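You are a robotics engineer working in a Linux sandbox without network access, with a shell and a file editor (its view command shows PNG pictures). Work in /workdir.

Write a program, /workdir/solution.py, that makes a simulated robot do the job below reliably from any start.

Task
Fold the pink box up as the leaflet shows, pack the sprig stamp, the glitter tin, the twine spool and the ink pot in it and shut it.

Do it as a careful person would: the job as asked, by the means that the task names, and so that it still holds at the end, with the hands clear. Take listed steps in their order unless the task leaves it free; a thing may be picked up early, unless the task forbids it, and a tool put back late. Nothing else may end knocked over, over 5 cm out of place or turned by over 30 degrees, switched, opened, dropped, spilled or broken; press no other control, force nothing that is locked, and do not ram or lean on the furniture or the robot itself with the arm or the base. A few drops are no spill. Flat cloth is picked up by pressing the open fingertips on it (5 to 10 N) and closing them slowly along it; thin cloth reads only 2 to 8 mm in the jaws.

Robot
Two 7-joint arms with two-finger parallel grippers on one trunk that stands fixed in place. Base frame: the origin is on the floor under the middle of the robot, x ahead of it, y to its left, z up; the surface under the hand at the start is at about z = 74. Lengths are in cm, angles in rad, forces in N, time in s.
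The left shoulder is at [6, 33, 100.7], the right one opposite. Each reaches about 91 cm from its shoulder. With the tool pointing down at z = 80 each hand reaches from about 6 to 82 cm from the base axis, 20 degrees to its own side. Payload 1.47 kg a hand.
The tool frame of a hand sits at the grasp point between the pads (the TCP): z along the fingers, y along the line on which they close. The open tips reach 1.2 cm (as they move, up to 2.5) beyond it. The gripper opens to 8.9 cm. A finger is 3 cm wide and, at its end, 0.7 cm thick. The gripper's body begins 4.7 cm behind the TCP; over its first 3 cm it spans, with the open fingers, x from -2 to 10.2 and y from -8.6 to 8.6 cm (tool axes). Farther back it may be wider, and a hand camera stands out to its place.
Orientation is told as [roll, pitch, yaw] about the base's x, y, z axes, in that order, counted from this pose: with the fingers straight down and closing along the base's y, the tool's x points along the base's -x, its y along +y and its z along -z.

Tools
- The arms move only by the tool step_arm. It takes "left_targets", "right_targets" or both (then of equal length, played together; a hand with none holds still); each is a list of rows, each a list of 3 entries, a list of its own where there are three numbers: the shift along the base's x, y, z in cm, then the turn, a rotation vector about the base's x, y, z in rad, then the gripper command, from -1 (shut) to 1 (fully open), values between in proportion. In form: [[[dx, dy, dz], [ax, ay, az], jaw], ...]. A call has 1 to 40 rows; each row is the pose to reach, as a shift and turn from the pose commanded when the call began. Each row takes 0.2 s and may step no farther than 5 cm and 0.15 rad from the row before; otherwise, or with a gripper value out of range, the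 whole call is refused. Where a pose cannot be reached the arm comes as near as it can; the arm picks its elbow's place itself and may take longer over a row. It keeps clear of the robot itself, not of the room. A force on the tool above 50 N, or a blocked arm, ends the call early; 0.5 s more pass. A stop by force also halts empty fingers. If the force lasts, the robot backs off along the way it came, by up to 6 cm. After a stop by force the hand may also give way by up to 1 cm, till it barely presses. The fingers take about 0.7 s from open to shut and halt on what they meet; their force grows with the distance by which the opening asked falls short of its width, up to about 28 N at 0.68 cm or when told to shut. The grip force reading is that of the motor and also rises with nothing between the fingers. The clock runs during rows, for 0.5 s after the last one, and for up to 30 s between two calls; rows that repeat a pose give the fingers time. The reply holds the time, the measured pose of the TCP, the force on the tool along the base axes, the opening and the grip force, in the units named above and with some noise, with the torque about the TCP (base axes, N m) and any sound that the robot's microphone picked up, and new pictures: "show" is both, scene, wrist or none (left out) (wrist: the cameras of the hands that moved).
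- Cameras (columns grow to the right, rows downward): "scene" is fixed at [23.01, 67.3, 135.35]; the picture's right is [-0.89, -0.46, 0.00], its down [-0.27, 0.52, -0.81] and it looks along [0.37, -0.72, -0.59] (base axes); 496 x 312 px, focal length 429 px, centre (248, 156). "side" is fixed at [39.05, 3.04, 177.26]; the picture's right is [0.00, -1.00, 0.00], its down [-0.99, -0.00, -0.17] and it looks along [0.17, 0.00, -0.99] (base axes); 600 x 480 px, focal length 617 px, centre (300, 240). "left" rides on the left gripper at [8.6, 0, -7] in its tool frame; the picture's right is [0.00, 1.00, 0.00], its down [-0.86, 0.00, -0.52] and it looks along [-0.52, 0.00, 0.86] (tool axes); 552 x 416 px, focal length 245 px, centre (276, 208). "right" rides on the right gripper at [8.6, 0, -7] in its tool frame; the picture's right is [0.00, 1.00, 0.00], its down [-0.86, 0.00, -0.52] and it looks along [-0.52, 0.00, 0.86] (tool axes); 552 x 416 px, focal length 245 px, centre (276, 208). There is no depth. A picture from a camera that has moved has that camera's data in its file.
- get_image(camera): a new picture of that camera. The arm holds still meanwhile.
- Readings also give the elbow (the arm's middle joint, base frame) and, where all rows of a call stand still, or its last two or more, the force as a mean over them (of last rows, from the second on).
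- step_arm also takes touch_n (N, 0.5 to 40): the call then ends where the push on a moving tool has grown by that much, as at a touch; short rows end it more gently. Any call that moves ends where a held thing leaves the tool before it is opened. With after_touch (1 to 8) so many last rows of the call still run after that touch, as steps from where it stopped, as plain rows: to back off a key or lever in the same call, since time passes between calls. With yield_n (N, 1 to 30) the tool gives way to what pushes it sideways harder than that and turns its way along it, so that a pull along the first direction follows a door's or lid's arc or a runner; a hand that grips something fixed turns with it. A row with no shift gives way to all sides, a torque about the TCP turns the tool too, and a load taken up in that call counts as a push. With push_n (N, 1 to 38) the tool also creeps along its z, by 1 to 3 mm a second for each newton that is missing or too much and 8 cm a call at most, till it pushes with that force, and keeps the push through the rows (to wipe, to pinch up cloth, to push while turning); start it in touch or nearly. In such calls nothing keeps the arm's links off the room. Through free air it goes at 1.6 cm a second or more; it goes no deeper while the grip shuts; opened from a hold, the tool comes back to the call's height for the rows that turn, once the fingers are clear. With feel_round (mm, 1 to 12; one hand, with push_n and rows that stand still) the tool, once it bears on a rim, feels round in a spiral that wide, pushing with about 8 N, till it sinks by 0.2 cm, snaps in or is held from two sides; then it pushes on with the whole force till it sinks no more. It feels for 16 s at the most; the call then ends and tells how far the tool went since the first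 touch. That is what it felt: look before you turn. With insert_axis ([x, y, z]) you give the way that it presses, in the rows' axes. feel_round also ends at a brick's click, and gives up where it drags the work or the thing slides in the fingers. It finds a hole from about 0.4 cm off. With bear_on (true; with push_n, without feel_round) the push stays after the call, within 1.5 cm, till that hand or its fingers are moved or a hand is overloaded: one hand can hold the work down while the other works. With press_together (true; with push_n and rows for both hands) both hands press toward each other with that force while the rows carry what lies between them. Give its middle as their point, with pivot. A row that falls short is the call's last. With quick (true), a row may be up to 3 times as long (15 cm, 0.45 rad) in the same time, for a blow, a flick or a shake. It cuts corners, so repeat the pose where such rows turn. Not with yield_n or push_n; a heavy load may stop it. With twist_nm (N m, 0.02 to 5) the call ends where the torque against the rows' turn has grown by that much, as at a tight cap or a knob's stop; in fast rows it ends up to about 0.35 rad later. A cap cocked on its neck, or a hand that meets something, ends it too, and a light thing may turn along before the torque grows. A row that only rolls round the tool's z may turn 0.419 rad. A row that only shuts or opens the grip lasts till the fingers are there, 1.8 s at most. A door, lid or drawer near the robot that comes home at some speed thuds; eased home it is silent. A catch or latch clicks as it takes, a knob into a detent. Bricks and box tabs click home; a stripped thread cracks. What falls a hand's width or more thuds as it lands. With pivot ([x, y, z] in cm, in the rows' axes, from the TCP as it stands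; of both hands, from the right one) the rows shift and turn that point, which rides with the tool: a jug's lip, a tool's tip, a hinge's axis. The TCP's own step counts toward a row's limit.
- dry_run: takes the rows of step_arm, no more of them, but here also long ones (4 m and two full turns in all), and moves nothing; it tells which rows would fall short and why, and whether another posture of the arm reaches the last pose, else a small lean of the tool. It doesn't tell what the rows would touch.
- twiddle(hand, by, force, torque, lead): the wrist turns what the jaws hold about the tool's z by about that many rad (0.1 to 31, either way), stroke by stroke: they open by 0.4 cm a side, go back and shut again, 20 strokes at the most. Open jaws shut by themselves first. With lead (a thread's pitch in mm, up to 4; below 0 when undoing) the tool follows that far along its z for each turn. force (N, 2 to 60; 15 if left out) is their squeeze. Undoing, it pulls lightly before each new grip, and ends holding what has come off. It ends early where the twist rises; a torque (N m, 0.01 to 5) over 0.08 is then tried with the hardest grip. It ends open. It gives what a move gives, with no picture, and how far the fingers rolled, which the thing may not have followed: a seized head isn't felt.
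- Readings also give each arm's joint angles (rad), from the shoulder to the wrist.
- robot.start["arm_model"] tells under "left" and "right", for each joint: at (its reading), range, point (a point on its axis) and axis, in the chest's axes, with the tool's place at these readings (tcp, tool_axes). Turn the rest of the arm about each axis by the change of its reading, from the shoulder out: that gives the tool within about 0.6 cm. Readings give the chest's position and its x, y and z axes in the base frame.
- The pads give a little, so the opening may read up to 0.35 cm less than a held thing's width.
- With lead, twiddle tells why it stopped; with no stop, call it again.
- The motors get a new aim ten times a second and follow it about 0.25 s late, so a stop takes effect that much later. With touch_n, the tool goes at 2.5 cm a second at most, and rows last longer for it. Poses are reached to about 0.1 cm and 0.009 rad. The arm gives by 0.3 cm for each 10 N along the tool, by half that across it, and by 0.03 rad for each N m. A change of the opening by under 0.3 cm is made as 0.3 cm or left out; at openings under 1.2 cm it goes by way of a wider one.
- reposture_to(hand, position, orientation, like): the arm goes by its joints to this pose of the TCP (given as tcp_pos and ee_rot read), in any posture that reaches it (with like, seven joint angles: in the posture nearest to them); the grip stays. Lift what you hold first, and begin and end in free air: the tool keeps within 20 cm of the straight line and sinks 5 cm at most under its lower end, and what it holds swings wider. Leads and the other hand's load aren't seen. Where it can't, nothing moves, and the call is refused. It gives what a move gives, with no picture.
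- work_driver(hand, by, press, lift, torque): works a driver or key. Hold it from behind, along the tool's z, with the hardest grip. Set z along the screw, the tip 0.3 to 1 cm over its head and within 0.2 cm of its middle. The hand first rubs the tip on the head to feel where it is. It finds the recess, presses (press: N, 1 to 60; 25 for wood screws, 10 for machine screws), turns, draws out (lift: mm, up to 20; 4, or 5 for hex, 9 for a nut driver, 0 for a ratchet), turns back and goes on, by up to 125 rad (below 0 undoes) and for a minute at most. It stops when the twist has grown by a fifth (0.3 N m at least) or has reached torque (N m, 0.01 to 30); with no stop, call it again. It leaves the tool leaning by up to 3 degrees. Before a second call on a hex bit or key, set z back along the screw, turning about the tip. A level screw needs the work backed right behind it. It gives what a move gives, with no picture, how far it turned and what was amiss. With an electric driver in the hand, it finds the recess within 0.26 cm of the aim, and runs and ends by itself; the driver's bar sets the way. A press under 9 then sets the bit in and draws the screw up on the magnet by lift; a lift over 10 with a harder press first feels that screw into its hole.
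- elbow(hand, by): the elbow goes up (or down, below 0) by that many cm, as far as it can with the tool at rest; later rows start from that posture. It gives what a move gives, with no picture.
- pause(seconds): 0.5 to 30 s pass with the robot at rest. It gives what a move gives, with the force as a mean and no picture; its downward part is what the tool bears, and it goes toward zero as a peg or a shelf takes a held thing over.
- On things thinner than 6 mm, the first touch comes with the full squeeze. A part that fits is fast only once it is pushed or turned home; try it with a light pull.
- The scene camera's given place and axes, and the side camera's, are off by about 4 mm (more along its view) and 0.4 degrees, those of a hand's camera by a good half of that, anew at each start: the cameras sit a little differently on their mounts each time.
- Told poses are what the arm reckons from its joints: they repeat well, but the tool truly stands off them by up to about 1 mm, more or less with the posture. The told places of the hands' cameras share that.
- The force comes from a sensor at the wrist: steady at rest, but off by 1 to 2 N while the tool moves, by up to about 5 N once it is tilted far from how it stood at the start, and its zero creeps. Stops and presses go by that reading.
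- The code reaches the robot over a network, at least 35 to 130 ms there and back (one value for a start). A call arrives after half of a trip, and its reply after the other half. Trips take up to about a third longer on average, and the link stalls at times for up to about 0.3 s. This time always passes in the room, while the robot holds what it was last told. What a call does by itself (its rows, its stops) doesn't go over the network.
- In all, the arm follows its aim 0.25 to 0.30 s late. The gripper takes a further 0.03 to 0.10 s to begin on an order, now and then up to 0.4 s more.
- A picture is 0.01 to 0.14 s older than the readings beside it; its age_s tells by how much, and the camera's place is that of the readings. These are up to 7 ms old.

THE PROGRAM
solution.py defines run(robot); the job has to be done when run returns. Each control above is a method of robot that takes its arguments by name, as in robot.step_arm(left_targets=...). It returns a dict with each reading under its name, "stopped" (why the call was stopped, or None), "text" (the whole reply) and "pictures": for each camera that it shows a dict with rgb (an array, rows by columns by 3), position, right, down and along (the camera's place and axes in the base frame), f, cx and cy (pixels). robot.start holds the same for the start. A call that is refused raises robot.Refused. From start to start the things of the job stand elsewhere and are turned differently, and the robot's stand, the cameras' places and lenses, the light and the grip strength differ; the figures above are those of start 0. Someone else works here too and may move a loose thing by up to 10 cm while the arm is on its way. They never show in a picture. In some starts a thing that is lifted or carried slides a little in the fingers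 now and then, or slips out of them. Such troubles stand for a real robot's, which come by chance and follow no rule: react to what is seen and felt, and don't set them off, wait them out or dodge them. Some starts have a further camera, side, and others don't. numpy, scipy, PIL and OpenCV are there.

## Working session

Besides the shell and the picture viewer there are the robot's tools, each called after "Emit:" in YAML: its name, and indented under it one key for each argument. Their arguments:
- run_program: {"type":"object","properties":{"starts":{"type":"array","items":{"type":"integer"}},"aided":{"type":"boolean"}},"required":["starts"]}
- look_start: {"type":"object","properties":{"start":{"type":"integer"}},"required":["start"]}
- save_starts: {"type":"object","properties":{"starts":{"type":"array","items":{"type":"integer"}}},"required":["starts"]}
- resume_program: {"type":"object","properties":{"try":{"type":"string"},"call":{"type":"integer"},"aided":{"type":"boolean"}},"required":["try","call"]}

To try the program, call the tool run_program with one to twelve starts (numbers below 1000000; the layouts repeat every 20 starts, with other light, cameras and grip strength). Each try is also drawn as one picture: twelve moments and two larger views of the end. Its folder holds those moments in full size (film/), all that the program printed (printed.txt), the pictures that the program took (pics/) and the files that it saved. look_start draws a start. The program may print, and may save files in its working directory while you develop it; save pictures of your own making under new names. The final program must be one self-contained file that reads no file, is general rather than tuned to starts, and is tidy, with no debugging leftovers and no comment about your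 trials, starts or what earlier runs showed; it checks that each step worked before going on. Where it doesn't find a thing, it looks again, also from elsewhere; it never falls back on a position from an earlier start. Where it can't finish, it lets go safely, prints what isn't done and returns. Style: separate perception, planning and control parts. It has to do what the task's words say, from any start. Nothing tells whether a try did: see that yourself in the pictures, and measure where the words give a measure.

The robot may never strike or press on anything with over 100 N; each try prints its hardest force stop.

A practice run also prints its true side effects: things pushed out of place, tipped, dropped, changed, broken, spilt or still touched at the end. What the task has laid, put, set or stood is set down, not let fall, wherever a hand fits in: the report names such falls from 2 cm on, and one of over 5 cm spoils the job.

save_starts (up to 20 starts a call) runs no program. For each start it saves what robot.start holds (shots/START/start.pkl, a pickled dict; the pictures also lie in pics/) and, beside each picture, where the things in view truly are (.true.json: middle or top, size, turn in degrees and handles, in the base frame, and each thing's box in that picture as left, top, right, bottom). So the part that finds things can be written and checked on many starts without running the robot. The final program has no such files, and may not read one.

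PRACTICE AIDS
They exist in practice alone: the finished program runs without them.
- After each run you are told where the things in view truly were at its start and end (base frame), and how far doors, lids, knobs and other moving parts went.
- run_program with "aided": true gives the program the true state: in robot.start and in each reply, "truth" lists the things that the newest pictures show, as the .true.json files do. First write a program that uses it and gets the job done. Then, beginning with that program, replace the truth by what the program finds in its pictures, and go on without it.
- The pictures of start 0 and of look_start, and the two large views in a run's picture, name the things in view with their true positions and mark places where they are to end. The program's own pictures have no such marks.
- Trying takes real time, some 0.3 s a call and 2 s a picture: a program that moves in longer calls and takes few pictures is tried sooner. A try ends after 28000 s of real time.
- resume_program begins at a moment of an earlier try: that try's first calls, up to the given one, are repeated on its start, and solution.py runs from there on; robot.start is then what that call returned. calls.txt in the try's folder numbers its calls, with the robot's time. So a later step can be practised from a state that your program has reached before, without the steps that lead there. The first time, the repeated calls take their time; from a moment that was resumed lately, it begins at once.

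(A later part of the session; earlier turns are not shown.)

```bash
cd /workdir; cat src/d_folding.py
```

```text
# ======================================================================================
# Planning: the folds
# ======================================================================================

TO_LID, TO_FRONT, TO_ROBOT, AWAY = (0, 1), (0, -1), (-1, 0), (1, 0)
INWARD = {'near': AWAY, 'far': TO_ROBOT}
FRONT_CHAIN = ('front wall', 'wall top', 'inner wall')
WALL_V, WALL_TOP = -7.82, 4.85


def tool(box, tip, lean=0.0, toward=TO_LID, camera=AWAY, opening=0.0, pad=None, load=None):
    """A hand pose told in the box frame.

    The tool points down and leans `toward` a direction. `tip` is the middle between the finger tips
    or, with `pad`, the pad's edge on the finger whose pad faces that way. `load` is the force that
    the work is expected to put on the tool. The wrist has the most play with the camera turned away
    from the robot.
    """
    z = box.axes @ vec(toward[0] * sin(lean), toward[1] * sin(lean), -cos(lean))
    y = unit(np.cross(z, box.axes @ vec(*camera, 0)))
    position = box.to_world(tip) - z * tip_reach(opening)
    if pad is not None:
        position = position + y * np.sign(y @ box.axes @ vec(*pad, 0)) * opening / 2
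    return Pose(position, np.stack([np.cross(y, z), y, z], 1), opening,
                None if load is None else box.axes @ vec(*load))


def dwell(path, rows=2):
    return path + path[-1:] * rows


def pressing(box, spot, level, force, gaps=(3.0, 1.5, 0.7, 0.3, 0.1), **how):
    """Shut fingers land slowly on a spot at a level, and end in a push with the force."""
    level += 0.3 * sin(how.get('lean', 0))
    pushes = np.linspace(0, force, int(force / 3) + 2)[1:]
    return ([tool(box, (*spot, level + gap), **how) for gap in gaps]
            + dwell([tool(box, (*spot, level), load=(0, 0, push), **how) for push in pushes]))


def easing_off(pose, height):
    """From where a pressing hand truly is: unload first, so that nothing is dragged, then rise."""
    return [pose, pose, shifted(pose, 0.5 * UP), shifted(pose, height * UP)]


def dragging(box, goal, v, toward):
    """One of the two hands that press on the blank and slide it: a finger grips better than the table."""
    landings = [pressing(stage, (0, v), CARD, 8, gaps=(9.0, 3.0, 1.5, 0.7, 0.3, 0.1), lean=12, toward=toward)
                for stage in [box] + slide_stages(box, goal)]
    return landings[0] + dwell([landing[-1] for landing in landings[1:]])


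class Leaf:
    """Paths for the pad of one open finger against the free edge of a panel whose crease is on the table."""
    STAND_OFF = 0.6

    def __init__(self, box, hinge, outward, length, camera=AWAY, opening=OPEN, seen_from=-3.5, overlap=0.9):
        self.box, self.hinge, self.outward, self.length = box, vec(*hinge), vec(*outward), length
        self.camera, self.opening, self.seen_from, self.overlap = camera, opening, seen_from, overlap

    def pad(self, out, z, lean=2.5, press=0.0):
        return tool(self.box, (*(self.hinge + self.outward * out), z), lean, -self.outward, self.camera,
                    self.opening, -self.outward, (0, 0, press))

    def viewpoint(self):
        return self.pad(self.opening / 2 + self.seen_from, 9.0)

    def beside(self, *heights):
        return [self.pad(self.length + self.STAND_OFF, z) for z in heights]

    def landing(self):
        return self.beside(2.0, 1.0, 0.5, 0.2) + [self.pad(self.length + self.STAND_OFF, 0.03, press=4)] * 3

    def lifting(self, floor, top, squeeze, curl):
        """The tip slides along the table into the card's edge; the pad's friction then takes it up.

        `curl` is how much the card's chord shortens on the way.
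        """
        radius = self.length - squeeze
        path = dwell([self.pad(out, floor, press=2.5)
                      for out in (self.length + 0.3, self.length + 0.05, self.length - squeeze / 2, radius)], 4)
        for angle in (1, 3, 8, 14, 20, 27, (27 + top) / 2, top):
            r = radius - curl * (angle / top) ** 2
            path.append(self.pad(r * cos(angle) + 0.1 * sin(angle), floor + r * sin(angle)))
        return dwell(path)

    def against(self, angle, lean=None):
        lean = np.interp(angle, (90, 140), (2.5, 19.5)) if lean is None else lean
        if angle <= 90:
            z = max(0.3, self.length * sin(angle) - self.overlap)
            return self.pad(self.length * cos(angle) + HALF * sin(angle), z, lean)
        r = self.length - 1.0
        return self.pad(r * cos(angle) + HALF * sin(angle), HALF + r * sin(angle) - HALF * cos(angle), lean)

    def folding(self, end):
        return dwell(self.beside(3.0, 1.0, 0.4) + [self.against(angle) for angle in [*range(10, int(end), 10), end]])

    def leaving(self, end):
        if end < 130:
            return [self.against(angle) for angle in (95, 80, 65, 50)] + self.beside(3.0, 8.0)
        return ([self.against(angle, 20) for angle in (140, 125, 110, 95)]
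                + [self.pad(1.5, self.length + 0.3, 15), self.pad(1.5, 9.0, 10)])


def ear_leaf(box, side, end):
    u, sign, length = (10.9, -1, 5.68) if end == 'front' else (11.95, 1, 5.18)
    return Leaf(box, (SIDES[side] * u, sign * 7.82), (0, sign), length, INWARD[side])


def lid_leaf(box, name):
    if name == 'flap':
        return Leaf(box, (0, 27.97), TO_LID, 3.7, AWAY, 4.0, seen_from=7.5, overlap=1.5)
    s = SIDES[name.split()[0]]
    return Leaf(box, (s * 8.2, 23.8), (s, 0), 3.7, TO_LID, 5.0, overlap=1.4)


class Side:
    """A side is raised by pushing on the outer edge of its upright front ear."""

    def __init__(self, box, name):
        self.box, self.s = box, SIDES[name]
        self.start = box[name + ' side'] if box[name + ' side'] > 30 else 0.0
        self.along = 4.7 if self.start and name == 'far' else 3.2

    def at(self, angle, out=4.35, along=None, push=0.0):
        radial, normal = vec(self.s * cos(angle), 0, sin(angle)), vec(-self.s * sin(angle), 0, cos(angle))
        tip = vec(self.s * 8.65, WALL_V, HALF) + radial * out + normal * (along or self.along)
        return tool(self.box, tip, 12, TO_LID, TO_LID, OPEN, (-self.s, 0), radial * push)

    def viewpoint(self):
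        return shifted(self.at(self.start, 5.1 + self.start / 40), 4.5 * UP)

    def raising(self):
        start, force = self.start, 3.0 if self.start else 5.0
        approach = [self.at(start, 6.0), self.at(start, 5.0)] if start else [self.at(0, 5.1), self.at(0, 4.6)]
        return dwell([self.viewpoint()] + approach + [
            self.at(angle, 4.25, push=force * min(1, 0.2 + (angle - start) / 40))
            for angle in [start, start + 4, *np.arange(start + 10, 88, 10), 90, 91]])

    def leaving(self):
        return [self.at(angle) for angle in (85, 75, 65, 55, 48)] + [self.at(48, 5.5), self.at(60, 8.0)]


def on_back_ears(box, z, force=0.0, swing=22.0, roll=0.0):
    """Open fingers, the near one on its back ear. The far one is swung toward the lid and rolled up."""
    pad, camera = (cos(swing), sin(swing)), (-sin(swing), cos(swing))
    return tool(box, (-5.0, 7.82, z), roll, pad, camera, OPEN, pad, (0, 0, force))


def taking_near_side(box):
    stages = [(6, 0), (5, 0), (4.7, 0), (4.5, 0), (4.35, 3), (4.3, 6), (4.2, 8)]
    return dwell([on_back_ears(box, z, force) for z, force in stages])


def taking_both_sides(box):
    """The far finger swings over its ear and rolls down on it. So rolled, the near finger does not curl."""
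    turns = [(22, 2), (22, 4), (15, 4), (7, 4), (0, 4), (0, 1), (0, -2), (0, -5), (0, -8)]
    return dwell([on_back_ears(box, 4.2, 8, *turn) for turn in turns]
                 + [on_back_ears(box, z, force, 0, -8) for z, force in ((4.1, 14), (4.0, 20), (3.9, 24))])


def finger_depth(lean, facing, corners):
    """How far the finger's (sideways, upward) corners stand out from its tip against a face's normal."""
    sideways, upward = vec(cos(lean), sin(lean)), vec(-sin(lean), cos(lean))
    return max(-(a * sideways + b * upward) @ facing for a, b in corners)


ONE_FINGER = ((0, 0), (0.7, 0), (1.37, 0.85))
SHUT_FINGERS = ONE_FINGER + tuple((-a, b) for a, b in ONE_FINGER)


def chain(*angles):
    return dict(zip(FRONT_CHAIN, map(float, angles)))


class FrontWall:
    """Paths in the (v, z) plane that roll the front wall, the wall top and the inner wall in."""

    def __init__(self, box):
        self.box = box
        self.leaf = Leaf(box, (0, -8.15), TO_FRONT, 9.5)
        self.angles = [max(0.0, box[name]) for name in FRONT_CHAIN]
        self.edge_height = self.on_inner_wall(self.angles, 4.3)[1]
        self.curl = self.angles[1] + self.angles[2]

    @staticmethod
    def on_inner_wall(angles, along, lean=0.0, corners=None):
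        """A point of the inner wall or, with a finger's corners, the tip that touches its outer face there."""
        turned = np.cumsum(angles)
        point = vec(-8.15, HALF) + vec(4.5, 0.68, along) @ np.stack([-cos(turned), sin(turned)], 1)
        facing = vec(-sin(turned[2]), -cos(turned[2]))
        return point + facing * (HALF + finger_depth(lean, facing, corners)) if corners else point

    def viewpoint(self):
        return tool(self.box, (0, -14.0, 12.0), 16, opening=OPEN)

    def coaxing(self, angles):
        """The pad, just under the free edge, bends the three creases until the front wall keeps a slope."""
        path = []
        for angle in angles:
            turned = 2.4 * angle
            v, z = self.on_inner_wall((angle, 0.8 * angle, 0.6 * angle), 4.3 if turned <= 90 else 3.3)
            out = -8.15 - v + HALF * sin(turned) - 0.3 * max(0, 1 - turned / 90)
            path.append(self.leaf.pad(out, max(0.3, z - (turned <= 90))))
        return path

    def coaxing_up(self):
        return dwell([self.leaf.pad(10.3, z) for z in (5.0, 1.0, 0.4)]
                     + self.coaxing((0, 3, 6, 10, 14, 18, 22, 26, 30, 35, 40)))

    def coaxing_off(self):
        return self.coaxing((30, 22)) + [self.leaf.pad(10.3, 4.5), self.leaf.pad(11.5, 9.0)]

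    def shut_on(self, angles):
        turned = sum(angles)
        lean = np.interp(turned, (150, 200, 240), (15, 12, 0))
        if turned < 70:
            v, z = self.on_inner_wall(angles, 4.3) + (-0.85 - HALF * sin(turned), -2.0)
        else:
            v, z = self.on_inner_wall(angles, np.interp(turned, (90, 180, 270), (2.7, 3.1, 3.9)), lean, SHUT_FINGERS)
        return tool(self.box, (0, v, max(z, 0.25)), lean)

    def rolling(self):
        """Shut fingers push the chain over and down into the tray, which sets its three creases."""
        wall, top, inner = self.angles
        strained = vec(min(1.5 * top + 12, 91), min(1.3 * inner + 9, 60))
        stages = [(angle, *(vec(top, inner) + (strained - (top, inner)) * np.clip((angle - wall) / 25, 0, 1)))
                  for angle in np.arange(wall - 7, 91, 7)]
        stages += [(91, angle, strained[1]) for angle in np.arange(strained[0], 91, 12)]
        stages += [(91, 91, angle) for angle in (*np.arange(strained[1], 70, 11), 74, 78, 82)]
        path = [self.shut_on(stage) for stage in stages]
        outside = shifted(path[0], self.box.axes @ (0, -3, 0))
        return dwell([at_height(outside, 12)] * 4 + [outside] + path)

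    def rolling_off(self):
        return [self.shut_on((91, 91, 78)), tool(self.box, (0, -4, 2)), tool(self.box, (0, -4, 8), 10),
                tool(self.box, (0, -10, 11), 10)]

    def _inner_pad(self, point, lean, opening):
        return tool(self.box, (4.5, *point), lean, TO_LID, AWAY, opening, TO_FRONT)

    def pinching(self):
        """The outer finger stands the front wall up; the inner one then draws the inner wall down to it."""
        def pushing(angle, opening=6.2):
            point = vec(-8.15, HALF) + 3.3 * vec(-cos(angle), sin(angle)) - HALF * vec(sin(angle), cos(angle))
            return self._inner_pad(point + opening * vec(cos(25), sin(25)), 25, opening)

        angles = np.linspace(np.clip(self.angles[0] - 10, 15, 75), 90, 7)
        path = [pushing(angle, opening) for angle, opening in zip(angles, np.linspace(8.4, 6.2, 7))]
        outside = shifted(path[0], self.box.axes @ (0, -1.8, 0))
        path = [shifted(outside, 8 * UP)] * 3 + [outside] + dwell(path)
        path += [pushing(90, opening) for opening in (5.6, 5.0, 4.4, 4.4)]
        for angle in (50, 56, 62, 62, 68, 74, 79, 79, 79):
            lean = min(25, 0.33 * (166 - 2 * angle))
            point = self.on_inner_wall((90, angle, angle), np.interp(angle, (50, 80), (3.1, 3.2)), lean, ONE_FINGER)
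            path.append(self._inner_pad(point, lean, (point[0] + 8.3) / cos(lean)))
        for opening in (2.0, 1.6, 1.25, 0.6):
            path += [self._inner_pad((max(opening, 1) - 8.3, 1.6), 0, max(opening, 1))._replace(opening=opening)] * 4
        return path

    def astride(self, opening, z=1.6):
        return tool(self.box, (4.5, WALL_V, z), opening=max(opening, 1))._replace(opening=opening)

    def locking(self):
        """The other hand leans in beside the pinch and presses on the wall top."""
        return pressing(self.box, (-6.0, -7.55), WALL_TOP + 0.1, 30, gaps=(5.0, 2.0, 0.9, 0.5, 0.2), lean=35,
                        toward=(sin(40), -cos(40)), camera=TO_FRONT)

    def helping_to_lock(self):
        return [self.astride(0, 8)] * 5 + pressing(self.box, (4.5, WALL_V), WALL_TOP + 0.1, 25)


def on_front_wall(box, opening, z=1.8, rock=0.0):
    """Fingers astride the finished front wall, with the tray rocked about its back crease."""
    dv, dz = WALL_V - 8.17, z - HALF
    tip = (0, 8.17 + dv * cos(rock) + dz * sin(rock), HALF - dv * sin(rock) + dz * cos(rock))
    return tool(box, tip, rock, TO_FRONT, opening=1.0)._replace(opening=opening)


def wedge(box, tip, lean=45.0, load=None, camera=AWAY, opening=OPEN):
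    """The open hand leans in from beyond the lid; the tip is that of its lower finger."""
    return tool(box, tip, lean, TO_FRONT, camera, opening, TO_FRONT, load)


def prying(box, name):
    """For a wing or the flap: the way under it while the lid floats, the way up and the way out."""
    if name == 'flap':
        def at(out, z, lean=45, opening=OPEN):
            return wedge(box, (0, 27.97 + out, z), lean, opening=opening)

        def arc(*angles):
            return [at(2.7 * cos(a) + HALF, 2.7 * sin(a), np.interp(a, (35, 65), (45, 35)),
                       np.interp(a, (55, 85), (OPEN, 5.5))) for a in angles]

        return ([at(6, 8), at(6, 2), at(6, 0.8), at(2.3, 0.8)], arc(*range(35, 116, 8)),
                arc(95, 75, 55) + [at(2.8, 1.4, 35), at(4.5, 1.2, 35), at(4.5, 6, 35)])

    def at(out, z, v=24.3):
        side = name.split()[0]
        return wedge(box, (SIDES[side] * (9.75 + out), v, z), camera=INWARD[side])

    return ([at(2.5, 8, 29), at(2.5, 2, 29), at(2.5, 0.8, 29), at(2.5, 0.8)],
            [at(3.1 * cos(a) + HALF, 3.1 * sin(a) - 1.4) for a in (50, 58, 66, 74, 82)],
            [at(2.8, 0.9), at(4.3, 1.2), at(4.3, 6, 28)])


def on_lid(back, lid, along, off=HALF):
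    """The (v, z) of a point that lies off the lid's outer face, for angles of the back wall and the lid."""
    turned = back + lid
    return (vec(8.17, HALF) + 4.5 * vec(cos(back), sin(back)) + along * vec(cos(turned), sin(turned))
            + off * vec(sin(turned), -cos(turned)))


def under_lid(box, back, along=13.6):
    return wedge(box, (0, *on_lid(back, 0, along)))


class Closing:
    """Poses that shut the box. `slope` is the lid's angle above the level, once the back wall stands."""
    GUARD_LEAN = 52

    def __init__(self, box):
        self.box = box

    def guard(self, v, z):
        """The front hand on or before the front wall, leaning clear of the flap."""
        return tool(self.box, (0, v, z), self.GUARD_LEAN)

    def holding(self, force):
        return pressing(self.box, (0, -7.2), WALL_TOP + HALF, force, lean=self.GUARD_LEAN)

    def swinging(self):
        """The lid hand's way from behind the lid to where it caps the back wall.

        A lid whose crease is still stiff takes the back wall up with it; a creased one does not.
        """
        if self.box['lid'] < 20:
            path = [self.behind_lid(angle, 0) for angle in range(30, 91, 5)]
            path += dwell([self.behind_lid(90, angle) for angle in range(5, 31, 5)]) + [self.cap(48, 1.4)]
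        else:
            path = [self.behind_lid(30, 0)] + [shifted(self.cap(48), self.box.axes @ (0, gap, -min(gap / 4, 1)))
                                               for gap in np.arange(12, 1, -1.0)]
        return dwell(path + [self.cap(43, 0.8)])

    def behind_lid(self, back, lid, along=13.5, lean=55):
        """The upper finger's outer face on the lid."""
        facing = vec(-sin(back + lid), -cos(back + lid))
        point = on_lid(back, lid, along, HALF + finger_depth(lean, facing, ONE_FINGER))
        return wedge(self.box, (0, *(point + OPEN * vec(cos(lean), -sin(lean)))), lean)

    def cap(self, slope, gap=0.0, force=0.0):
        """The lower finger behind the back wall, the upper one on the lid."""
        corner = on_lid(90, 0, 0, 0)
        tip = vec(corner[0] + HALF + gap, 3.3)
        rise = (corner - tip) @ vec(sin(slope), cos(slope)) - 0.1
        return wedge(self.box, (0, *tip), slope + np.degrees(np.arcsin(rise / OPEN)), (0, force, 0))

    def on_flap(self, slope, flap, along=None, lean=25, force=0.0):
        """Shut fingers on the flap's outer face, and always above the front wall."""
        crease, turned = on_lid(88, 92 - slope, 15.3, 0), 180 - slope + flap
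        direction = vec(cos(turned), sin(turned))
        along = min(along or np.interp(flap, (45, 99), (3.5, 2.8)), (5.75 - crease[1]) / min(direction[1], -0.01))
        tip = crease + along * direction + HALF * vec(sin(turned), -cos(turned)) - 0.7 * vec(cos(lean), sin(lean))
        return tool(self.box, (0, *tip), lean, load=(0, -force, 0))


SLOTS = {'sprig stamp': (3.5, 2.9), 'glitter tin': (-3.7, 2.9), 'ink pot': (3.6, -2.8), 'twine spool': (-3.6, -2.8)}


def in_tray(box, item):
    u, v, _ = box.to_box(item.position)
    return abs(u) < 8.5 and abs(v) < 8.0


def free_slot(box, item, others):
    """The item's own slot or, where another item lies there, the roomiest one."""
    def room(slot):
        return min([np.linalg.norm(box.to_box(other.position)[:2] - slot) for other in others] + [5.0])

    return max([SLOTS[item.name], *SLOTS.values()], key=room)


def packing_place(box, room):
    """Far enough from the table's edge that items can be carried round the lid over the table."""
    square = work_place(box, room)
    return square.having({'x': max(square['x'], min(room.edge + 20, room.leaflet.origin[0] - 13))})
```

```bash
cd /workdir; cat src/e_control.py src/f_bench.py src/g_items.py
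```

```text
# ======================================================================================
# Control
# ======================================================================================

class Setback(Exception):
    """A step did not go as planned; it may be tried again."""


class Arms:
    """Moves the hands along paths of absolute poses and keeps the readings."""
    JOINT_STIFFNESS = vec(1250, 1200, 750, 810)
    EASY_POSTURE = [0.2, -0.3, 0.0, 2.0, 0.0, 1.6, -2.8]

    def __init__(self, robot):
        self.robot = robot
        self.model = robot.start['arm_model']
        self.readings = robot.start
        self.sounds = ''
        self.aim = {hand: self.pose(hand) for hand in HANDS}

    def pose(self, hand):
        rotation = Rotation.from_euler('xyz', self.readings[hand + '_ee_rot']).as_matrix() @ TOOL_DOWN
        opening = float(np.clip(self.readings[hand + '_opening'], 0, OPEN))
        return Pose(vec(*self.readings[hand + '_tcp_pos']), rotation, opening)

    def force(self, hand):
        return vec(*self.readings[hand + '_wrist_force'])

    def shoulder(self, hand):
        return vec(*self.readings['chest position']) + self.model[hand]['point'][0]

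    def give(self, hand):
        """How far the tool yields for each newton on it, from the springiness of the first four joints."""
        model, matrix, shift, joints = self.model[hand], np.eye(3), np.zeros(3), []
        for point, axis, zero, angle in zip(model['point'], model['axis'], model['at'],
                                            self.readings[hand + '_joint angles']):
            point, axis = matrix @ point + shift, unit(matrix @ axis)
            joints.append((point, axis))
            turn = spin(axis * (angle - zero))
            matrix, shift = turn @ matrix, turn @ (shift - point) + point
        tcp = matrix @ model['tcp'] + shift
        jacobian = np.array([np.cross(axis, tcp - point) for point, axis in joints[:4]]).T
        return jacobian * (0.01 / self.JOINT_STIFFNESS) @ jacobian.T + 0.025 * np.eye(3)

    def strain(self, hand):
        """The force on the tool as told by how far it stands off its aim; it has no drift."""
        return np.linalg.solve(self.give(hand), self.pose(hand).position - self.aim[hand].position)

    def _note(self, reply):
        self.readings = reply
        self.sounds += ' '.join(re.findall(r'heard:.*', reply['text']))

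    def _rows(self, paths):
        """Paths of equal length in steps that are allowed; an expected load is met by aiming into it."""
        rows, last = {hand: [] for hand in paths}, {hand: self.aim[hand] for hand in paths}
        give = {hand: self.give(hand) for hand in paths}
        for index in range(max(map(len, paths.values()), default=0)):
            goals = {hand: path[min(index, len(path) - 1)] for hand, path in paths.items()}
            goals = {hand: goal if goal.load is None else shifted(goal, -give[hand] @ goal.load)
                     for hand, goal in goals.items()}
            turns = {hand: turn_between(last[hand].rotation, goals[hand].rotation) for hand in paths}
            shifts = {hand: goals[hand].position - last[hand].position for hand in paths}
            count = 1 + int(max(max(np.linalg.norm(shifts[hand]) / 4.5, np.linalg.norm(turns[hand]) / 0.145)
                                for hand in paths))
            for hand in paths:
                rows[hand] += [Pose(last[hand].position + shifts[hand] * t, spin(turns[hand] * t) @ last[hand].rotation,
                                    goals[hand].opening) for t in np.arange(1, count + 1) / count]
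            last = goals
        return rows

    def _targets(self, rows):
        return {hand + '_targets': [[(pose.position - self.aim[hand].position).tolist(),
                                     turn_between(self.aim[hand].rotation, pose.rotation).tolist(),
                                     float(np.clip(pose.opening / 4.445 - 1, -1, 1))] for pose in poses]
                for hand, poses in rows.items()}

    def move_both(self, paths, touch=None, holding=False):
        """Plays the paths together. Returns whether they ended at a touch, where one is asked for.

        A row that is out of reach is skipped. So is a stop for a card edge that slides off the fingers.
        """
        rows, hitches = self._rows(paths), 0
        while any(rows.values()):
            part = {hand: poses[:40] for hand, poses in rows.items()}
            self._note(self.robot.step_arm(**self._targets(part), **({'touch_n': touch} if touch else {})))
            reason, before = self.readings['stopped'], dict(self.aim)
            short = dict(re.findall(r'(left|right) hand out of reach.*?row (\d+)', self.readings['text']))
            row = re.search(r'row (\d+)', reason or '')
            done = min(map(int, [*short.values(), *(row.groups() if row else ()), *map(len, part.values())]))
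            self.aim.update({hand: poses[done - 1] for hand, poses in part.items()})
            for hand in HANDS if reason else short:
                self.aim[hand] = self.pose(hand)._replace(opening=self.aim[hand].opening)
            if reason and touch and 'as much as was asked' in reason:
                return True
            hitches += bool(reason or short)
            if hitches > 10 or (reason and (holding or 'left the tool' not in reason)):
                raise Setback(reason or 'a hand does not reach that far')
            if reason:
                rows = {hand: rows[hand][done - 1:] if hand in rows else [before[hand]] for hand in HANDS}
            else:
                rows = {hand: poses[done:] for hand, poses in rows.items()}
            rows = self._rows(rows)
        return False

    def move(self, hand, path, **options):
        return self.move_both({hand: path}, **options)

    def glide(self, paths, holding=False):
        """A move through free air: the hands have to arrive, and their aim is trued to the readings."""
        self.move_both({hand: path + path[-1:] for hand, path in paths.items()}, holding=holding)
        for hand, path in paths.items():
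            pose, goal = self.pose(hand), path[-1]
            off = np.linalg.norm(pose.position - goal.position)
            twisted = np.linalg.norm(turn_between(goal.rotation, pose.rotation))
            if off > 0.15 or twisted > 0.015:
                self.aim[hand] = pose._replace(opening=goal.opening)
            if off > 2.0 or twisted > 0.25:
                raise Setback(f'the {hand} hand fell short by {off:.1f} cm and {twisted:.2f} rad')

    def bear_down(self, hand, force):
        """Adds to a downward push what it lacks of the force."""
        for _ in range(3):
            missing = force - self.force(hand)[2]
            if missing > 3:
                self.move(hand, [self.aim[hand]._replace(load=UP * min(missing, 12))] * 3)

    def reaches(self, hand, path, skips=0):
        """Whether the arm can follow a path from where it is to its end, but for so many rows."""
        coarse = path[:-1][::1 + len(path) // 36] + path[-1:]
        short = re.search(r'short: row ([\d, ]+)', self.robot.dry_run(**self._targets({hand: coarse}))['text'])
        rows = re.findall(r'\d+', short.group(1)) if short else []
        return len(rows) <= skips and str(len(coarse)) not in rows

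    def is_wound(self, hand):
        return np.abs(np.subtract(self.readings[hand + '_joint angles'], self.EASY_POSTURE)).max() > 0.5

    def unwind(self, hand, goal):
        """High over the table: goes to a pose by the joints, which ends in an easy posture."""
        angles = Rotation.from_matrix(goal.rotation @ TOOL_DOWN).as_euler('xyz')
        self._note(self.robot.elbow(hand=hand, by=10))
        with suppress(self.robot.Refused):
            self._note(self.robot.reposture_to(hand=hand, position=goal.position.tolist(),
                                               orientation=angles.tolist(), like=self.EASY_POSTURE))
        self.aim[hand] = self.pose(hand)

    def wait(self, seconds):
        self._note(self.robot.pause(seconds=seconds))


class Eyes:
    """Takes pictures and turns them into views."""

    def __init__(self, robot, arms):
        self.robot, self.arms = robot, arms
        self.cameras = {name: Camera() for name in robot.start['pictures']}

    def view(self, name):
        picture = self.robot.get_image(camera=name)['pictures'][name]
        return View(picture, self.cameras[name], self.arms.pose(name) if name in HANDS else None,
                    [self.arms.pose(hand) for hand in HANDS if hand != name])


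class Bench:
    """What is known about the table, and the moves and looks that all steps share."""
    SEARCH_POSES = [(52, 36, 34, 15, 0), (44, 16, 34, 0, -8), (56, 22, 30, 35, -10)]

    def __init__(self, robot):
        self.arms = Arms(robot)
        self.eyes = Eyes(robot, self.arms)
        self.room = None
        self.box = Box({'x': 0.0, 'y': 0.0, 'yaw': 90.0})
        self.items = []
        self.packed = False

    @property
    def front_hand(self):
        return 'right' if sin(self.box['yaw']) > 0 else 'left'

    @property
    def lid_hand(self):
        return 'left' if sin(self.box['yaw']) > 0 else 'right'

    def obstacles(self, without=None):
        return Obstacles(self.room, self.box, [item for item in self.items if item is not without])

    def way_to(self, hand, goal):
        start = self.arms.aim[hand]
        if self.room:
            return travel_path(hand, start, goal, self.obstacles())
        return through(hand, [start, at_height(start, 32), goal])

    def is_resting(self, hand):
        return np.linalg.norm(self.arms.aim[hand].position - rest_pose(hand).position) < 1

    def travel(self, hand, goal):
        """Goes to a pose through free air; by way of the resting place if the arm's posture calls for it."""
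        if not (self.is_resting(hand) or self.arms.reaches(hand, self.way_to(hand, goal), skips=3)):
            self.rest(hand)
        self.arms.glide({hand: self.way_to(hand, goal)})

    def rest(self, *hands):
        """An arm that cannot turn its hand to the resting pose rises straight up and goes on by its joints."""
        arms = self.arms
        ways = {hand: self.way_to(hand, rest_pose(hand)) for hand in hands if not self.is_resting(hand)}
        stuck = [hand for hand, way in ways.items() if not arms.reaches(hand, way, skips=3)]
        ways.update({hand: [at_height(arms.aim[hand], 33)] for hand in stuck})
        arms.move_both({hand: dwell(way, 1) for hand, way in ways.items()})
        for hand in ways:
            if arms.pose(hand).position[2] > TABLE_Z + 25 and (hand in stuck or arms.is_wound(hand)):
                arms.unwind(hand, rest_pose(hand))
        arms.glide({hand: [rest_pose(hand)] for hand in stuck})

    def overviews(self):
        """Yields a growing list of views: from the resting hands, then from elsewhere."""
        self.rest(*HANDS)
        views = [self.eyes.view(hand) for hand in HANDS]
        yield views
        for x, y, height, yaw, pitch in self.SEARCH_POSES:
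            for hand, s in HANDS.items():
                goal = Pose(vec(x, s * y, TABLE_Z + height), orientation(s * yaw, pitch), OPEN)
                self.arms.glide({hand: between(hand, self.arms.aim[hand], goal)})
                views = views + [self.eyes.view(hand)]
                self.rest(hand)
            yield views
        yield views + [self.eyes.view(name) for name in self.eyes.cameras if name not in HANDS]

    def survey(self, *choices):
        """Finds the table, the box and the items afresh. Each list of choices names creases to measure."""
        spreads = {'x': 2.0, 'y': 2.0, 'yaw': 6.0, **{name: 12.0 for options in choices for name in options[0]}}
        missing = 'the table or the leaflet'
        for views in self.overviews():
            self.room = self.room or find_room(views)
            if not self.room:
                continue
            finder, missing = BoxFinder(views, self.room), 'the box'
            box = finder.by_area(self.box, spreads, choices)
            if finder.agreement(box) < 0.93:
                guesses = [box.moved(0, -3), box.moved(0, 3), finder.anywhere(self.box)]
                box = max([box] + [finder.by_area(guess, spreads, choices) for guess in guesses], key=finder.agreement)
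            fit = finder.by_edges(box, box, spreads)
            if fit.agreement < 0.75:
                continue
            self.box, missing = Box(fit.box.values), 'an item'
            if self.packed:
                return
            self.items = find_items(views, self.room)
            if len(self.items) == len(ITEMS):
                return
        raise Setback(missing + ' is not to be seen')

    def look(self, hand, *choices, drift=0.5):
        """Trues the box's place by a hand's camera, and measures the creases that the choices name."""
        creases = [name for options in choices for name in options[0]]
        spreads = {'x': drift, 'y': drift, 'yaw': 3 * drift, **dict.fromkeys(creases, 10.0)}
        finder = BoxFinder([self.eyes.view(hand)], self.room)
        rough = finder.by_area(self.box, spreads, choices)
        fit = finder.by_edges(rough, self.box.having({name: rough[name] for name in creases}), spreads)
        if fit.agreement < 0.75 or np.linalg.norm(fit.box.origin - self.box.origin) > 2.5:
            raise Setback('the box is not where it was')
        self.box = fit.box
        return fit

    def expect(self, creases):
        self.box = self.box.having(creases)

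    def let_up(self, hand, height=6.0):
        self.arms.move(hand, easing_off(self.arms.pose(hand)._replace(opening=self.arms.aim[hand].opening), height))

    def calibrate(self):
        """Finds how the hand cameras sit on their mounts, from views of the flat blank from several sides."""
        views = []
        for hand, s in HANDS.items():
            for x, y, height, yaw, pitch in ((-6, 10, 20, 0, 15), (-2, 2, 16, 90, 20), (-8, 8, 14, 170, 12)):
                goal = Pose(vec(self.box['x'] + x, s * y, TABLE_Z + height), orientation(s * yaw, pitch), OPEN)
                self.travel(hand, goal)
                views.append(self.eyes.view(hand))
            self.rest(hand)
        finder, cameras = BoxFinder(views, self.room), [self.eyes.cameras[hand] for hand in HANDS]
        fit = finder.by_edges(self.box, self.box, {'x': 1.0, 'y': 1.0, 'yaw': 3.0}, cameras)
        if min(BoxFinder([view], self.room).agreement(fit.box) for view in views) < 0.85:
            for camera in cameras:
                camera.mount = np.zeros(6)
            raise Setback('the views of the blank disagree')
        self.box = fit.box


class Carrier:
    """Picks the items up and sets them down."""
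    CARRY_HEIGHT, OVER_WALL = 2.9, 5.6

    def __init__(self, bench):
        self.bench, self.arms = bench, bench.arms
        self.held = None
        self.way_back = []

    def choose_grasp(self, item):
        """A hand and a grasp that reach the item; the hand on its side is asked first."""
        bench = self.bench
        obstacles = bench.obstacles(without=item)
        for hand in sorted(HANDS, key=lambda each: -HANDS[each] * item.position[1]):
            bench.rest(*(other for other in HANDS if other != hand))
            for grasp in grasp_choices(hand, item, self.arms.shoulder(hand), obstacles)[:40]:
                way = travel_path(hand, self.arms.aim[hand], grasp_pose(grasp, item.position, 2.4, 6), obstacles)
                if self.arms.reaches(hand, way + [grasp_pose(grasp, item.position + vec(1, 0, 0), 2.4)]):
                    return hand, grasp
        raise Setback(f'no grasp reaches the {item.name}')

    def pick(self, item):
        """Takes an item after a last look from above it. Returns the hand, the item as then seen, and the grasp."""
        bench, arms = self.bench, self.arms
        hand, grasp = self.choose_grasp(item)
        bench.travel(hand, grasp_pose(grasp, item.position, OPEN, 6))
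        seen = [other for other in find_items([bench.eyes.view(hand)], bench.room)
                if np.linalg.norm(other.position - item.position) < 2.5]
        if not seen:
            raise Setback(f'the {item.name} is not where it was')
        bench.items = [other for other in bench.items if other is not item]
        if not ITEMS[item.name].round:
            grasp = grasp._replace(yaw=grasp.yaw + wrap(seen[0].yaw - item.yaw, 90))
        item = item._replace(position=seen[0].position, yaw=seen[0].yaw)
        arms.glide({hand: [grasp_pose(grasp, item.position, 2.4, height) for height in (6, 6, 4, 2.8)]})
        if arms.move(hand, [grasp_pose(grasp, item.position, 2.4)], touch=8):
            raise Setback(f'the fingers met something at the {item.name}')
        arms.move(hand, [grasp_pose(grasp, item.position, slack) for slack in (1.2, 0.4, -1.2, -1.2, -1.2)])
        if abs(arms.pose(hand).opening - grasp.width + 0.15) > 0.7:
            arms.move(hand, [grasp_pose(grasp, item.position, 2.4)] * 3)
            raise Setback(f'the fingers did not close on the {item.name}')
        self.held, self.way_back = hand, []
        self.carry(hand, [grasp_pose(grasp, item.position, -1.2, height) for height in (0.8, self.CARRY_HEIGHT)])
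        return hand, item, grasp

    def carry(self, hand, path):
        width = self.arms.pose(hand).opening
        self.arms.glide({hand: path}, holding=True)
        if self.arms.pose(hand).opening < width - 0.8:
            raise Setback('the item has slipped out')

    def set_down(self, hand, grasp, place, slack):
        """Lowers the held item until it bears on what is under it, and lets go."""
        arms = self.arms
        arms.move(hand, [grasp_pose(grasp, place, -1.2, -0.3)], touch=3, holding=True)
        height = arms.pose(hand).position[2] - grasp_pose(grasp, place).position[2]
        if height > 1.5:
            self.carry(hand, [grasp_pose(grasp, place, -1.2, height + 1)])
            raise Setback('the item met something on its way down')
        height = max(height, 0.0)
        arms.move(hand, [grasp_pose(grasp, place, slack, height)] * 3)
        self.held = None
        arms.glide({hand: [grasp_pose(grasp, place, slack, height + up) for up in (1.5, 4, 7)]})

    def park(self, hand, item, grasp, goal):
        """Sets the held item down at a free place that is out of the work's way."""
        bench = self.bench
        for place in parking_places(hand, item, bench.items, bench.room, bench.box, goal)[:40:2]:
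            for turn in (0, 30, 60, -30):
                turned = grasp._replace(yaw=grasp.yaw + turn * HANDS[hand])
                down = grasp_pose(turned, place, 2.0)
                way = carry_path(hand, self.arms.aim[hand], grasp_pose(turned, place, -1.2, self.CARRY_HEIGHT),
                                 bench.obstacles())
                if bench.obstacles().clearance([down]) > 1 and self.arms.reaches(hand, way + [down]):
                    self.carry(hand, way)
                    self.set_down(hand, turned, place, 2.0)
                    bench.items.append(item._replace(position=place, yaw=item.yaw + turn * HANDS[hand]))
                    return
        raise Setback(f'there is no free place for the {item.name}')

    def clear_for(self, goal):
        """Parks the items that lie where the box is to go or the hands have to work."""
        bench = self.bench
        for item in sorted(bench.items, key=lambda each: -abs(each.position[1])):
            if is_in_the_way(item, bench.box, goal):
                self.park(*self.pick(item), goal)

    def stow(self, hand, item, grasp):
        """Takes the held item low to the tray's side, then over the wall to its slot."""
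        bench = self.bench
        front = hand == bench.front_hand
        bench.look(bench.lid_hand if front else bench.front_hand, sweep('back wall', 88, 24), drift=1.0)
        box = bench.box
        u, v = free_slot(box, item, bench.items)
        grasp = grasp._replace(yaw=box['yaw'] + 180 * front)
        gate = box.to_world((u, -14, 0) if front else (-16, min(v, 0), 0))
        self.carry(hand, carry_path(hand, self.arms.aim[hand], grasp_pose(grasp, gate, -1.2, self.CARRY_HEIGHT),
                                    bench.obstacles()))
        bench.look(bench.lid_hand if front else bench.front_hand, drift=0.3)
        slot = bench.box.to_world((u, v, CARD))
        corners = [self.arms.aim[hand], grasp_pose(grasp, gate, -1.2, self.OVER_WALL),
                   grasp_pose(grasp, slot, -1.2, self.OVER_WALL - CARD)]
        if not self.arms.reaches(hand, through(hand, corners) + [grasp_pose(grasp, slot)]):
            raise Setback(f'the {hand} hand does not reach into the tray')
        self.way_back = corners[::-1]
        self.carry(hand, through(hand, corners))
        self.set_down(hand, grasp, slot, 0.9)

    def pack(self):
        """Packs items until all four are seen in the tray. One that needs a tilted hand is fetched first."""
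        bench = self.bench
        for _ in range(3 * len(ITEMS)):
            bench.survey(sweep('back wall', 88, 24))
            loose = [item for item in bench.items if not in_tray(bench.box, item)]
            if not loose:
                bench.packed = True
                return
            item = min(loose, key=lambda each: np.linalg.norm(each.position - bench.box.origin))
            hand, item, grasp = self.pick(item)
            if grasp.tilt:
                self.park(hand, item, grasp, bench.box)
            else:
                self.stow(hand, item, grasp)
        raise Setback('the items do not stay in the tray')

    def let_go(self):
        """Takes a held item back out of the tray, and sets it down on the table under it."""
        hand, self.held = self.held, None
        if hand and self.arms.pose(hand).opening > 2.9:
            if self.way_back:
                self.arms.move(hand, self.way_back)
            pose = self.arms.aim[hand]
            self.arms.move(hand, [shifted(pose, UP * (TABLE_Z + 2.2 - pose.position[2]))], touch=3)
            self.arms.move(hand, [self.arms.aim[hand]._replace(opening=self.arms.pose(hand).opening + 1)] * 3)
```

```bash
cd /workdir; cat dev/harness.py; cat dev/st.sh; cat dev/ed.py; df -h /workdir | tail -1
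```

```text
# ---------------- development harness (not part of the final program) ----------------
import pickle, os, json, traceback, time
np.set_printoptions(precision=2, suppress=True, linewidth=200)
_log = open('log.txt', 'a'); _print = print
def print(*a, **k):
    _print(*a, **k, file=_log, flush=True)
    if DEV.get('loud') or not str(a[0]).startswith(('  ', '==')): _print(*a, **k)
class Spy:
    def __init__(s, r, n0=0):
        s.r = r; s.start = dict(r.start); s.Refused = r.Refused; s.n = n0; s.truth = {}; s.fresh = {}; s.k = 0; s.t = 0; s.tries = 0
        if 'arm_model' not in s.start: s.start['arm_model'] = pickle.load(open('/workdir/shots/1/start.pkl', 'rb'))['arm_model']; s.start['pictures'] = dict.fromkeys(('left', 'right', 'scene'))
        for t in r.start.get('truth') or []: s.truth[t['name']] = t
    def __getattr__(s, name):
        if name.startswith('__') or name == 'r': raise AttributeError(name)
        f = getattr(s.r, name)
        def call(**k):
            try: rep = f(**k)
            except s.Refused as e: s.n += 1; print(f'   [{s.n}] {name} REFUSED', str(e)[:200]); raise
            s.n += 1; s.t = rep.get('time_s', s.t)
            if name == 'get_image':
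                for t in rep.get('truth') or []: s.truth[t['name']] = t; s.fresh[t['name']] = t
                s.pic = rep['pictures'][k['camera']]
            ex = ' | '.join(l for l in rep['text'].split('\n') if not l.startswith(('time_s', 'left_', 'right_', 'chest', 'truth', 'left joints', 'right joints')) and 'as much as was asked' not in l and not l.startswith('stops so far'))
            if name == 'dry_run':
                if DEV.get('dry'): print('   dry:', ex[:260])
            elif name == 'reposture_to': print(f'   [{s.n}] reposture', k['hand'], np.array(rep[k['hand'] + '_joint angles']), ex[:100])
            elif name != 'get_image' and ex.strip(): print(f'   [{s.n}] {ex[:260]}')
            return rep
        return call
def short(n): return n.replace('near ', 'N').replace('far ', 'F').replace('front ear', 'fe').replace('back ear', 'be').replace(' ', '_')
def true_angles(spy, box):
    out = {}
    for n, t in spy.fresh.items():
        if 'now' in t and n.startswith('pink box'):
            k = n[9:].replace('lid wing', 'wing').replace('lid flap', 'flap')
            if k.split()[0] in ('left', 'right'): k = ('far ' if box.to_box(t['pivot'])[0] > 0 else 'near ') + k.split(' ', 1)[1]
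            out[k] = t['now']
    return out
def compare(spy, box, names=()):
    t = spy.truth.get('pink box'); s = ''
    if t and 'pink box' in spy.fresh: s = f"err uv {box.to_box(t['centre'])[:2] * -1} yaw {wrap(box['yaw'] - 90 - t['yaw']):.1f}"
    A = true_angles(spy, box)
    s += ' ' + ' '.join(f"{short(n)}={box[n]:.0f}/" + (f'{A[n]:.0f}' if n in A else '?') for n in PANELS if n in names or (n in A and abs(A[n] - box[n]) > 6))
    return s
def install(spy):
    def keep(box, k0):
        for k in range(k0 + 1, spy.k + 1): pickle.dump((box.values, box.handed), open(f'f{k:03d}.pkl', 'wb'))
    oview, olook, osurvey, ocal, opick = Eyes.view, Bench.look, Bench.survey, Bench.calibrate, Carrier.pick
    def view(self, name):
        v = oview(self, name); spy.k += 1
        if DEV.get('keep', True):
            with open(f'v{spy.k:03d}.pkl', 'wb') as f: pickle.dump(dict(name=name, pic={**spy.pic, 'rgb': np.asarray(spy.pic['rgb'], np.uint8)}, rd={k: x for k, x in self.arms.readings.items() if k not in ('pictures', 'text', 'truth')}, truth=dict(spy.fresh), n=spy.n, **state(spy.job)), f)
        return v
    def look(self, hands, *a, **k):
        creases = [n for o in a for n in o[0]]
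        spy.fresh = {}; k0 = spy.k
        try: fit = olook(self, hands, *a, **k)
        except Setback as e: print(f'  look v{spy.k} FAILED', e, compare(spy, self.box, creases or ())); raise
        print(f'  look v{spy.k} c{spy.n} {"F" if hands == self.front_hand else "L"} ag {fit.agreement:.2f} sd {max(fit.spread["x"], fit.spread["y"]):.2f}', compare(spy, self.box, creases or ()), *(f'±{fit.spread[n]:.0f}' for n in creases or ()))
        keep(self.box, k0); return fit
    def survey(self, *a, **k):
        creases = [n for o in a for n in o[0]]
        spy.fresh = {}; k0 = spy.k; r = osurvey(self, *a, **k); keep(self.box, k0)
        def e(i):
            t = spy.truth.get(i.name); return f'{i.name.split()[1][:3]}{i.position[:2].round()}' + (f'e{np.linalg.norm(i.position[:2] - t["centre"][:2]):.1f}' if t else '') + f'/{i.score:.2f}'
        print(f'  survey v{spy.k} box {self.box.origin[:2].round(1)} {self.box["yaw"]:.1f}', compare(spy, self.box, creases or ()), *(map(e, self.items) if spy.step in (0, 5) else ())); return r
    def calibrate(self):
        spy.fresh = {}; k0 = spy.k; ocal(self); keep(self.box, k0); print(f'  calib v{spy.k}', compare(spy, self.box), *(self.eyes.cameras[h].mount for h in HANDS), 'edge %.1f ends %.0f %.0f' % self.room[:3], self.room.leaflet.origin[:2])
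    def pick(self, item):
        hand, i, g = opick(self, item); t = spy.truth.get(i.name)
        print(f'  pick v{spy.k} {hand} {i.name} {i.position[:2]} yaw {g.yaw:.0f} tilt {g.tilt:.0f} w {self.arms.pose(hand).opening:.2f}', t and i.position[:2] - t['centre'][:2]); return hand, i, g
    Eyes.view, Bench.look, Bench.survey, Bench.calibrate, Carrier.pick = view, look, survey, calibrate, pick
def state(job):
    b = job.bench
    return dict(room=b.room and (b.room[:3], b.room.leaflet.origin, b.room.leaflet.axes), box=(b.box.values, b.box.handed), items=[tuple(i) for i in b.items],
                cams={n: (c.mount, c.white) for n, c in b.eyes.cameras.items()}, packed=b.packed, sounds=b.arms.sounds, aim={h: tuple(p) for h, p in b.arms.aim.items()})
def restore(job, S):
    b = job.bench
    if S['room']:
        lf = Leaflet(0, 0, 0); lf.origin, lf.axes = S['room'][1:]; b.room = Room(*S['room'][0], lf)
    b.box = Box(*S['box']); b.items = [Item(*i) for i in S['items']]
    for n, (m, w) in S['cams'].items(): c = b.eyes.cameras.setdefault(n, Camera()); c.mount, c.white = m, w
    b.packed = S['packed']; b.arms.sounds = S['sounds']; b.arms.aim = {h: Pose(*p) for h, p in S['aim'].items()}
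def run(robot):
    S = DEV.get('state') and pickle.load(open(DEV['state'], 'rb'))
    spy = Spy(robot, S['n'] if S else 0); job = spy.job = Job(spy); install(spy); steps = Job.steps
    if S: restore(job, S)
    if S and 'index' not in S:
        job.bench.box = Box(*pickle.load(open(DEV['state'][:-8] + 'f' + DEV['state'][-7:], 'rb'))); spy.step = -1
    if DEV.get('snippet'):
        try: exec(open(DEV['snippet']).read(), dict(globals(), job=job, spy=spy, bench=job.bench, arms=job.bench.arms, folder=job.folder, F=job.bench.front_hand, L=job.bench.lid_hand))
        except Exception: print(traceback.format_exc()[-900:])
        if 'then' not in DEV: return
    first = DEV.get('then', S['index'] if S and 'index' in S else 0)
    def wrapped(self):
        def wrap_step(i, title, f):
            def g():
                if not os.path.exists(f's{i}.pkl'):
                    job.bench.arms.wait(0.5); pickle.dump(dict(index=i, n=spy.n, **state(job)), open(f's{i}.pkl', 'wb'))
                spy.tries += 1
                if i > DEV.get('last', 99) or spy.tries > i - first + 1 + DEV.get('retries', 99): raise SystemExit
                spy.step = i; print(f'== {i} {title} (call {spy.n}, t {spy.t:.0f})'); return f()
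            return g
        return [(t, wrap_step(i, t, f), *rest) for i, (t, f, *rest) in enumerate(steps(self))][first:]
    Job.steps = wrapped
    try: job.run()
    except SystemExit: pass
    except Exception: print(traceback.format_exc()[-900:])
    print(f'end call {spy.n} t {spy.t:.0f} views {spy.k}')
def peek(spy, job, tag='', cam=None):
    b = job.bench; a = b.arms; spy.fresh = {}; spy.get_image(camera=cam or b.front_hand); A = true_angles(spy, b.box); t = spy.fresh.get('pink box')
    def hand(h): p = a.pose(h); return f"{b.box.to_box(p.position + p.rotation[:, 2] * tip_reach(p.opening))} w{p.opening:.2f} f{(a.force(h) @ b.box.axes).round(0)}"
    print(tag, 'F', hand(b.front_hand), 'L', hand(b.lid_hand), ' '.join(f'{short(n)}={A[n]:.0f}' for n in PANELS if n in A and any(k in n for k in DEV.get('show', ('',)))), t and b.box.to_box(t['centre'])[:2])
#!/bin/bash
# st.sh run start step [maxlines]: short log of one step
cd /workdir; sed -n "/^== $3/,/^== $(($3+1))/p" runs/$1_start$2/log.txt | grep -v "reposture\|row 1$\|] stops so far" | sed -E 's/ ±.*//; s/front_wall/a/g; s/wall_top/b/g; s/inner_wall/c/g; s/back_wall/bw/g; s/err uv //; s/^(== .) [a-z ]*/\1 /; s/Could not [a-z ]* yet/!!/; s/; the commanded pose.*//; s/  look //; s/ sd [0-9.]+//; s/ +/ /g; s/approached as far as the arm can//' | cut -c1-${W:-150} | head -${4:-60}
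def sub(f,a,b,n=1):
    p='/workdir/src/'+[x for x in __import__('os').listdir('/workdir/src') if x.startswith(f)][0]; s=open(p).read()
    assert s.count(a)>=1 and (n==0 or s.count(a)==n),(f,a[:60],s.count(a)); open(p,'w').write(s.replace(a,b))
/dev/vda        252G  5.7G   76G   7% /
```

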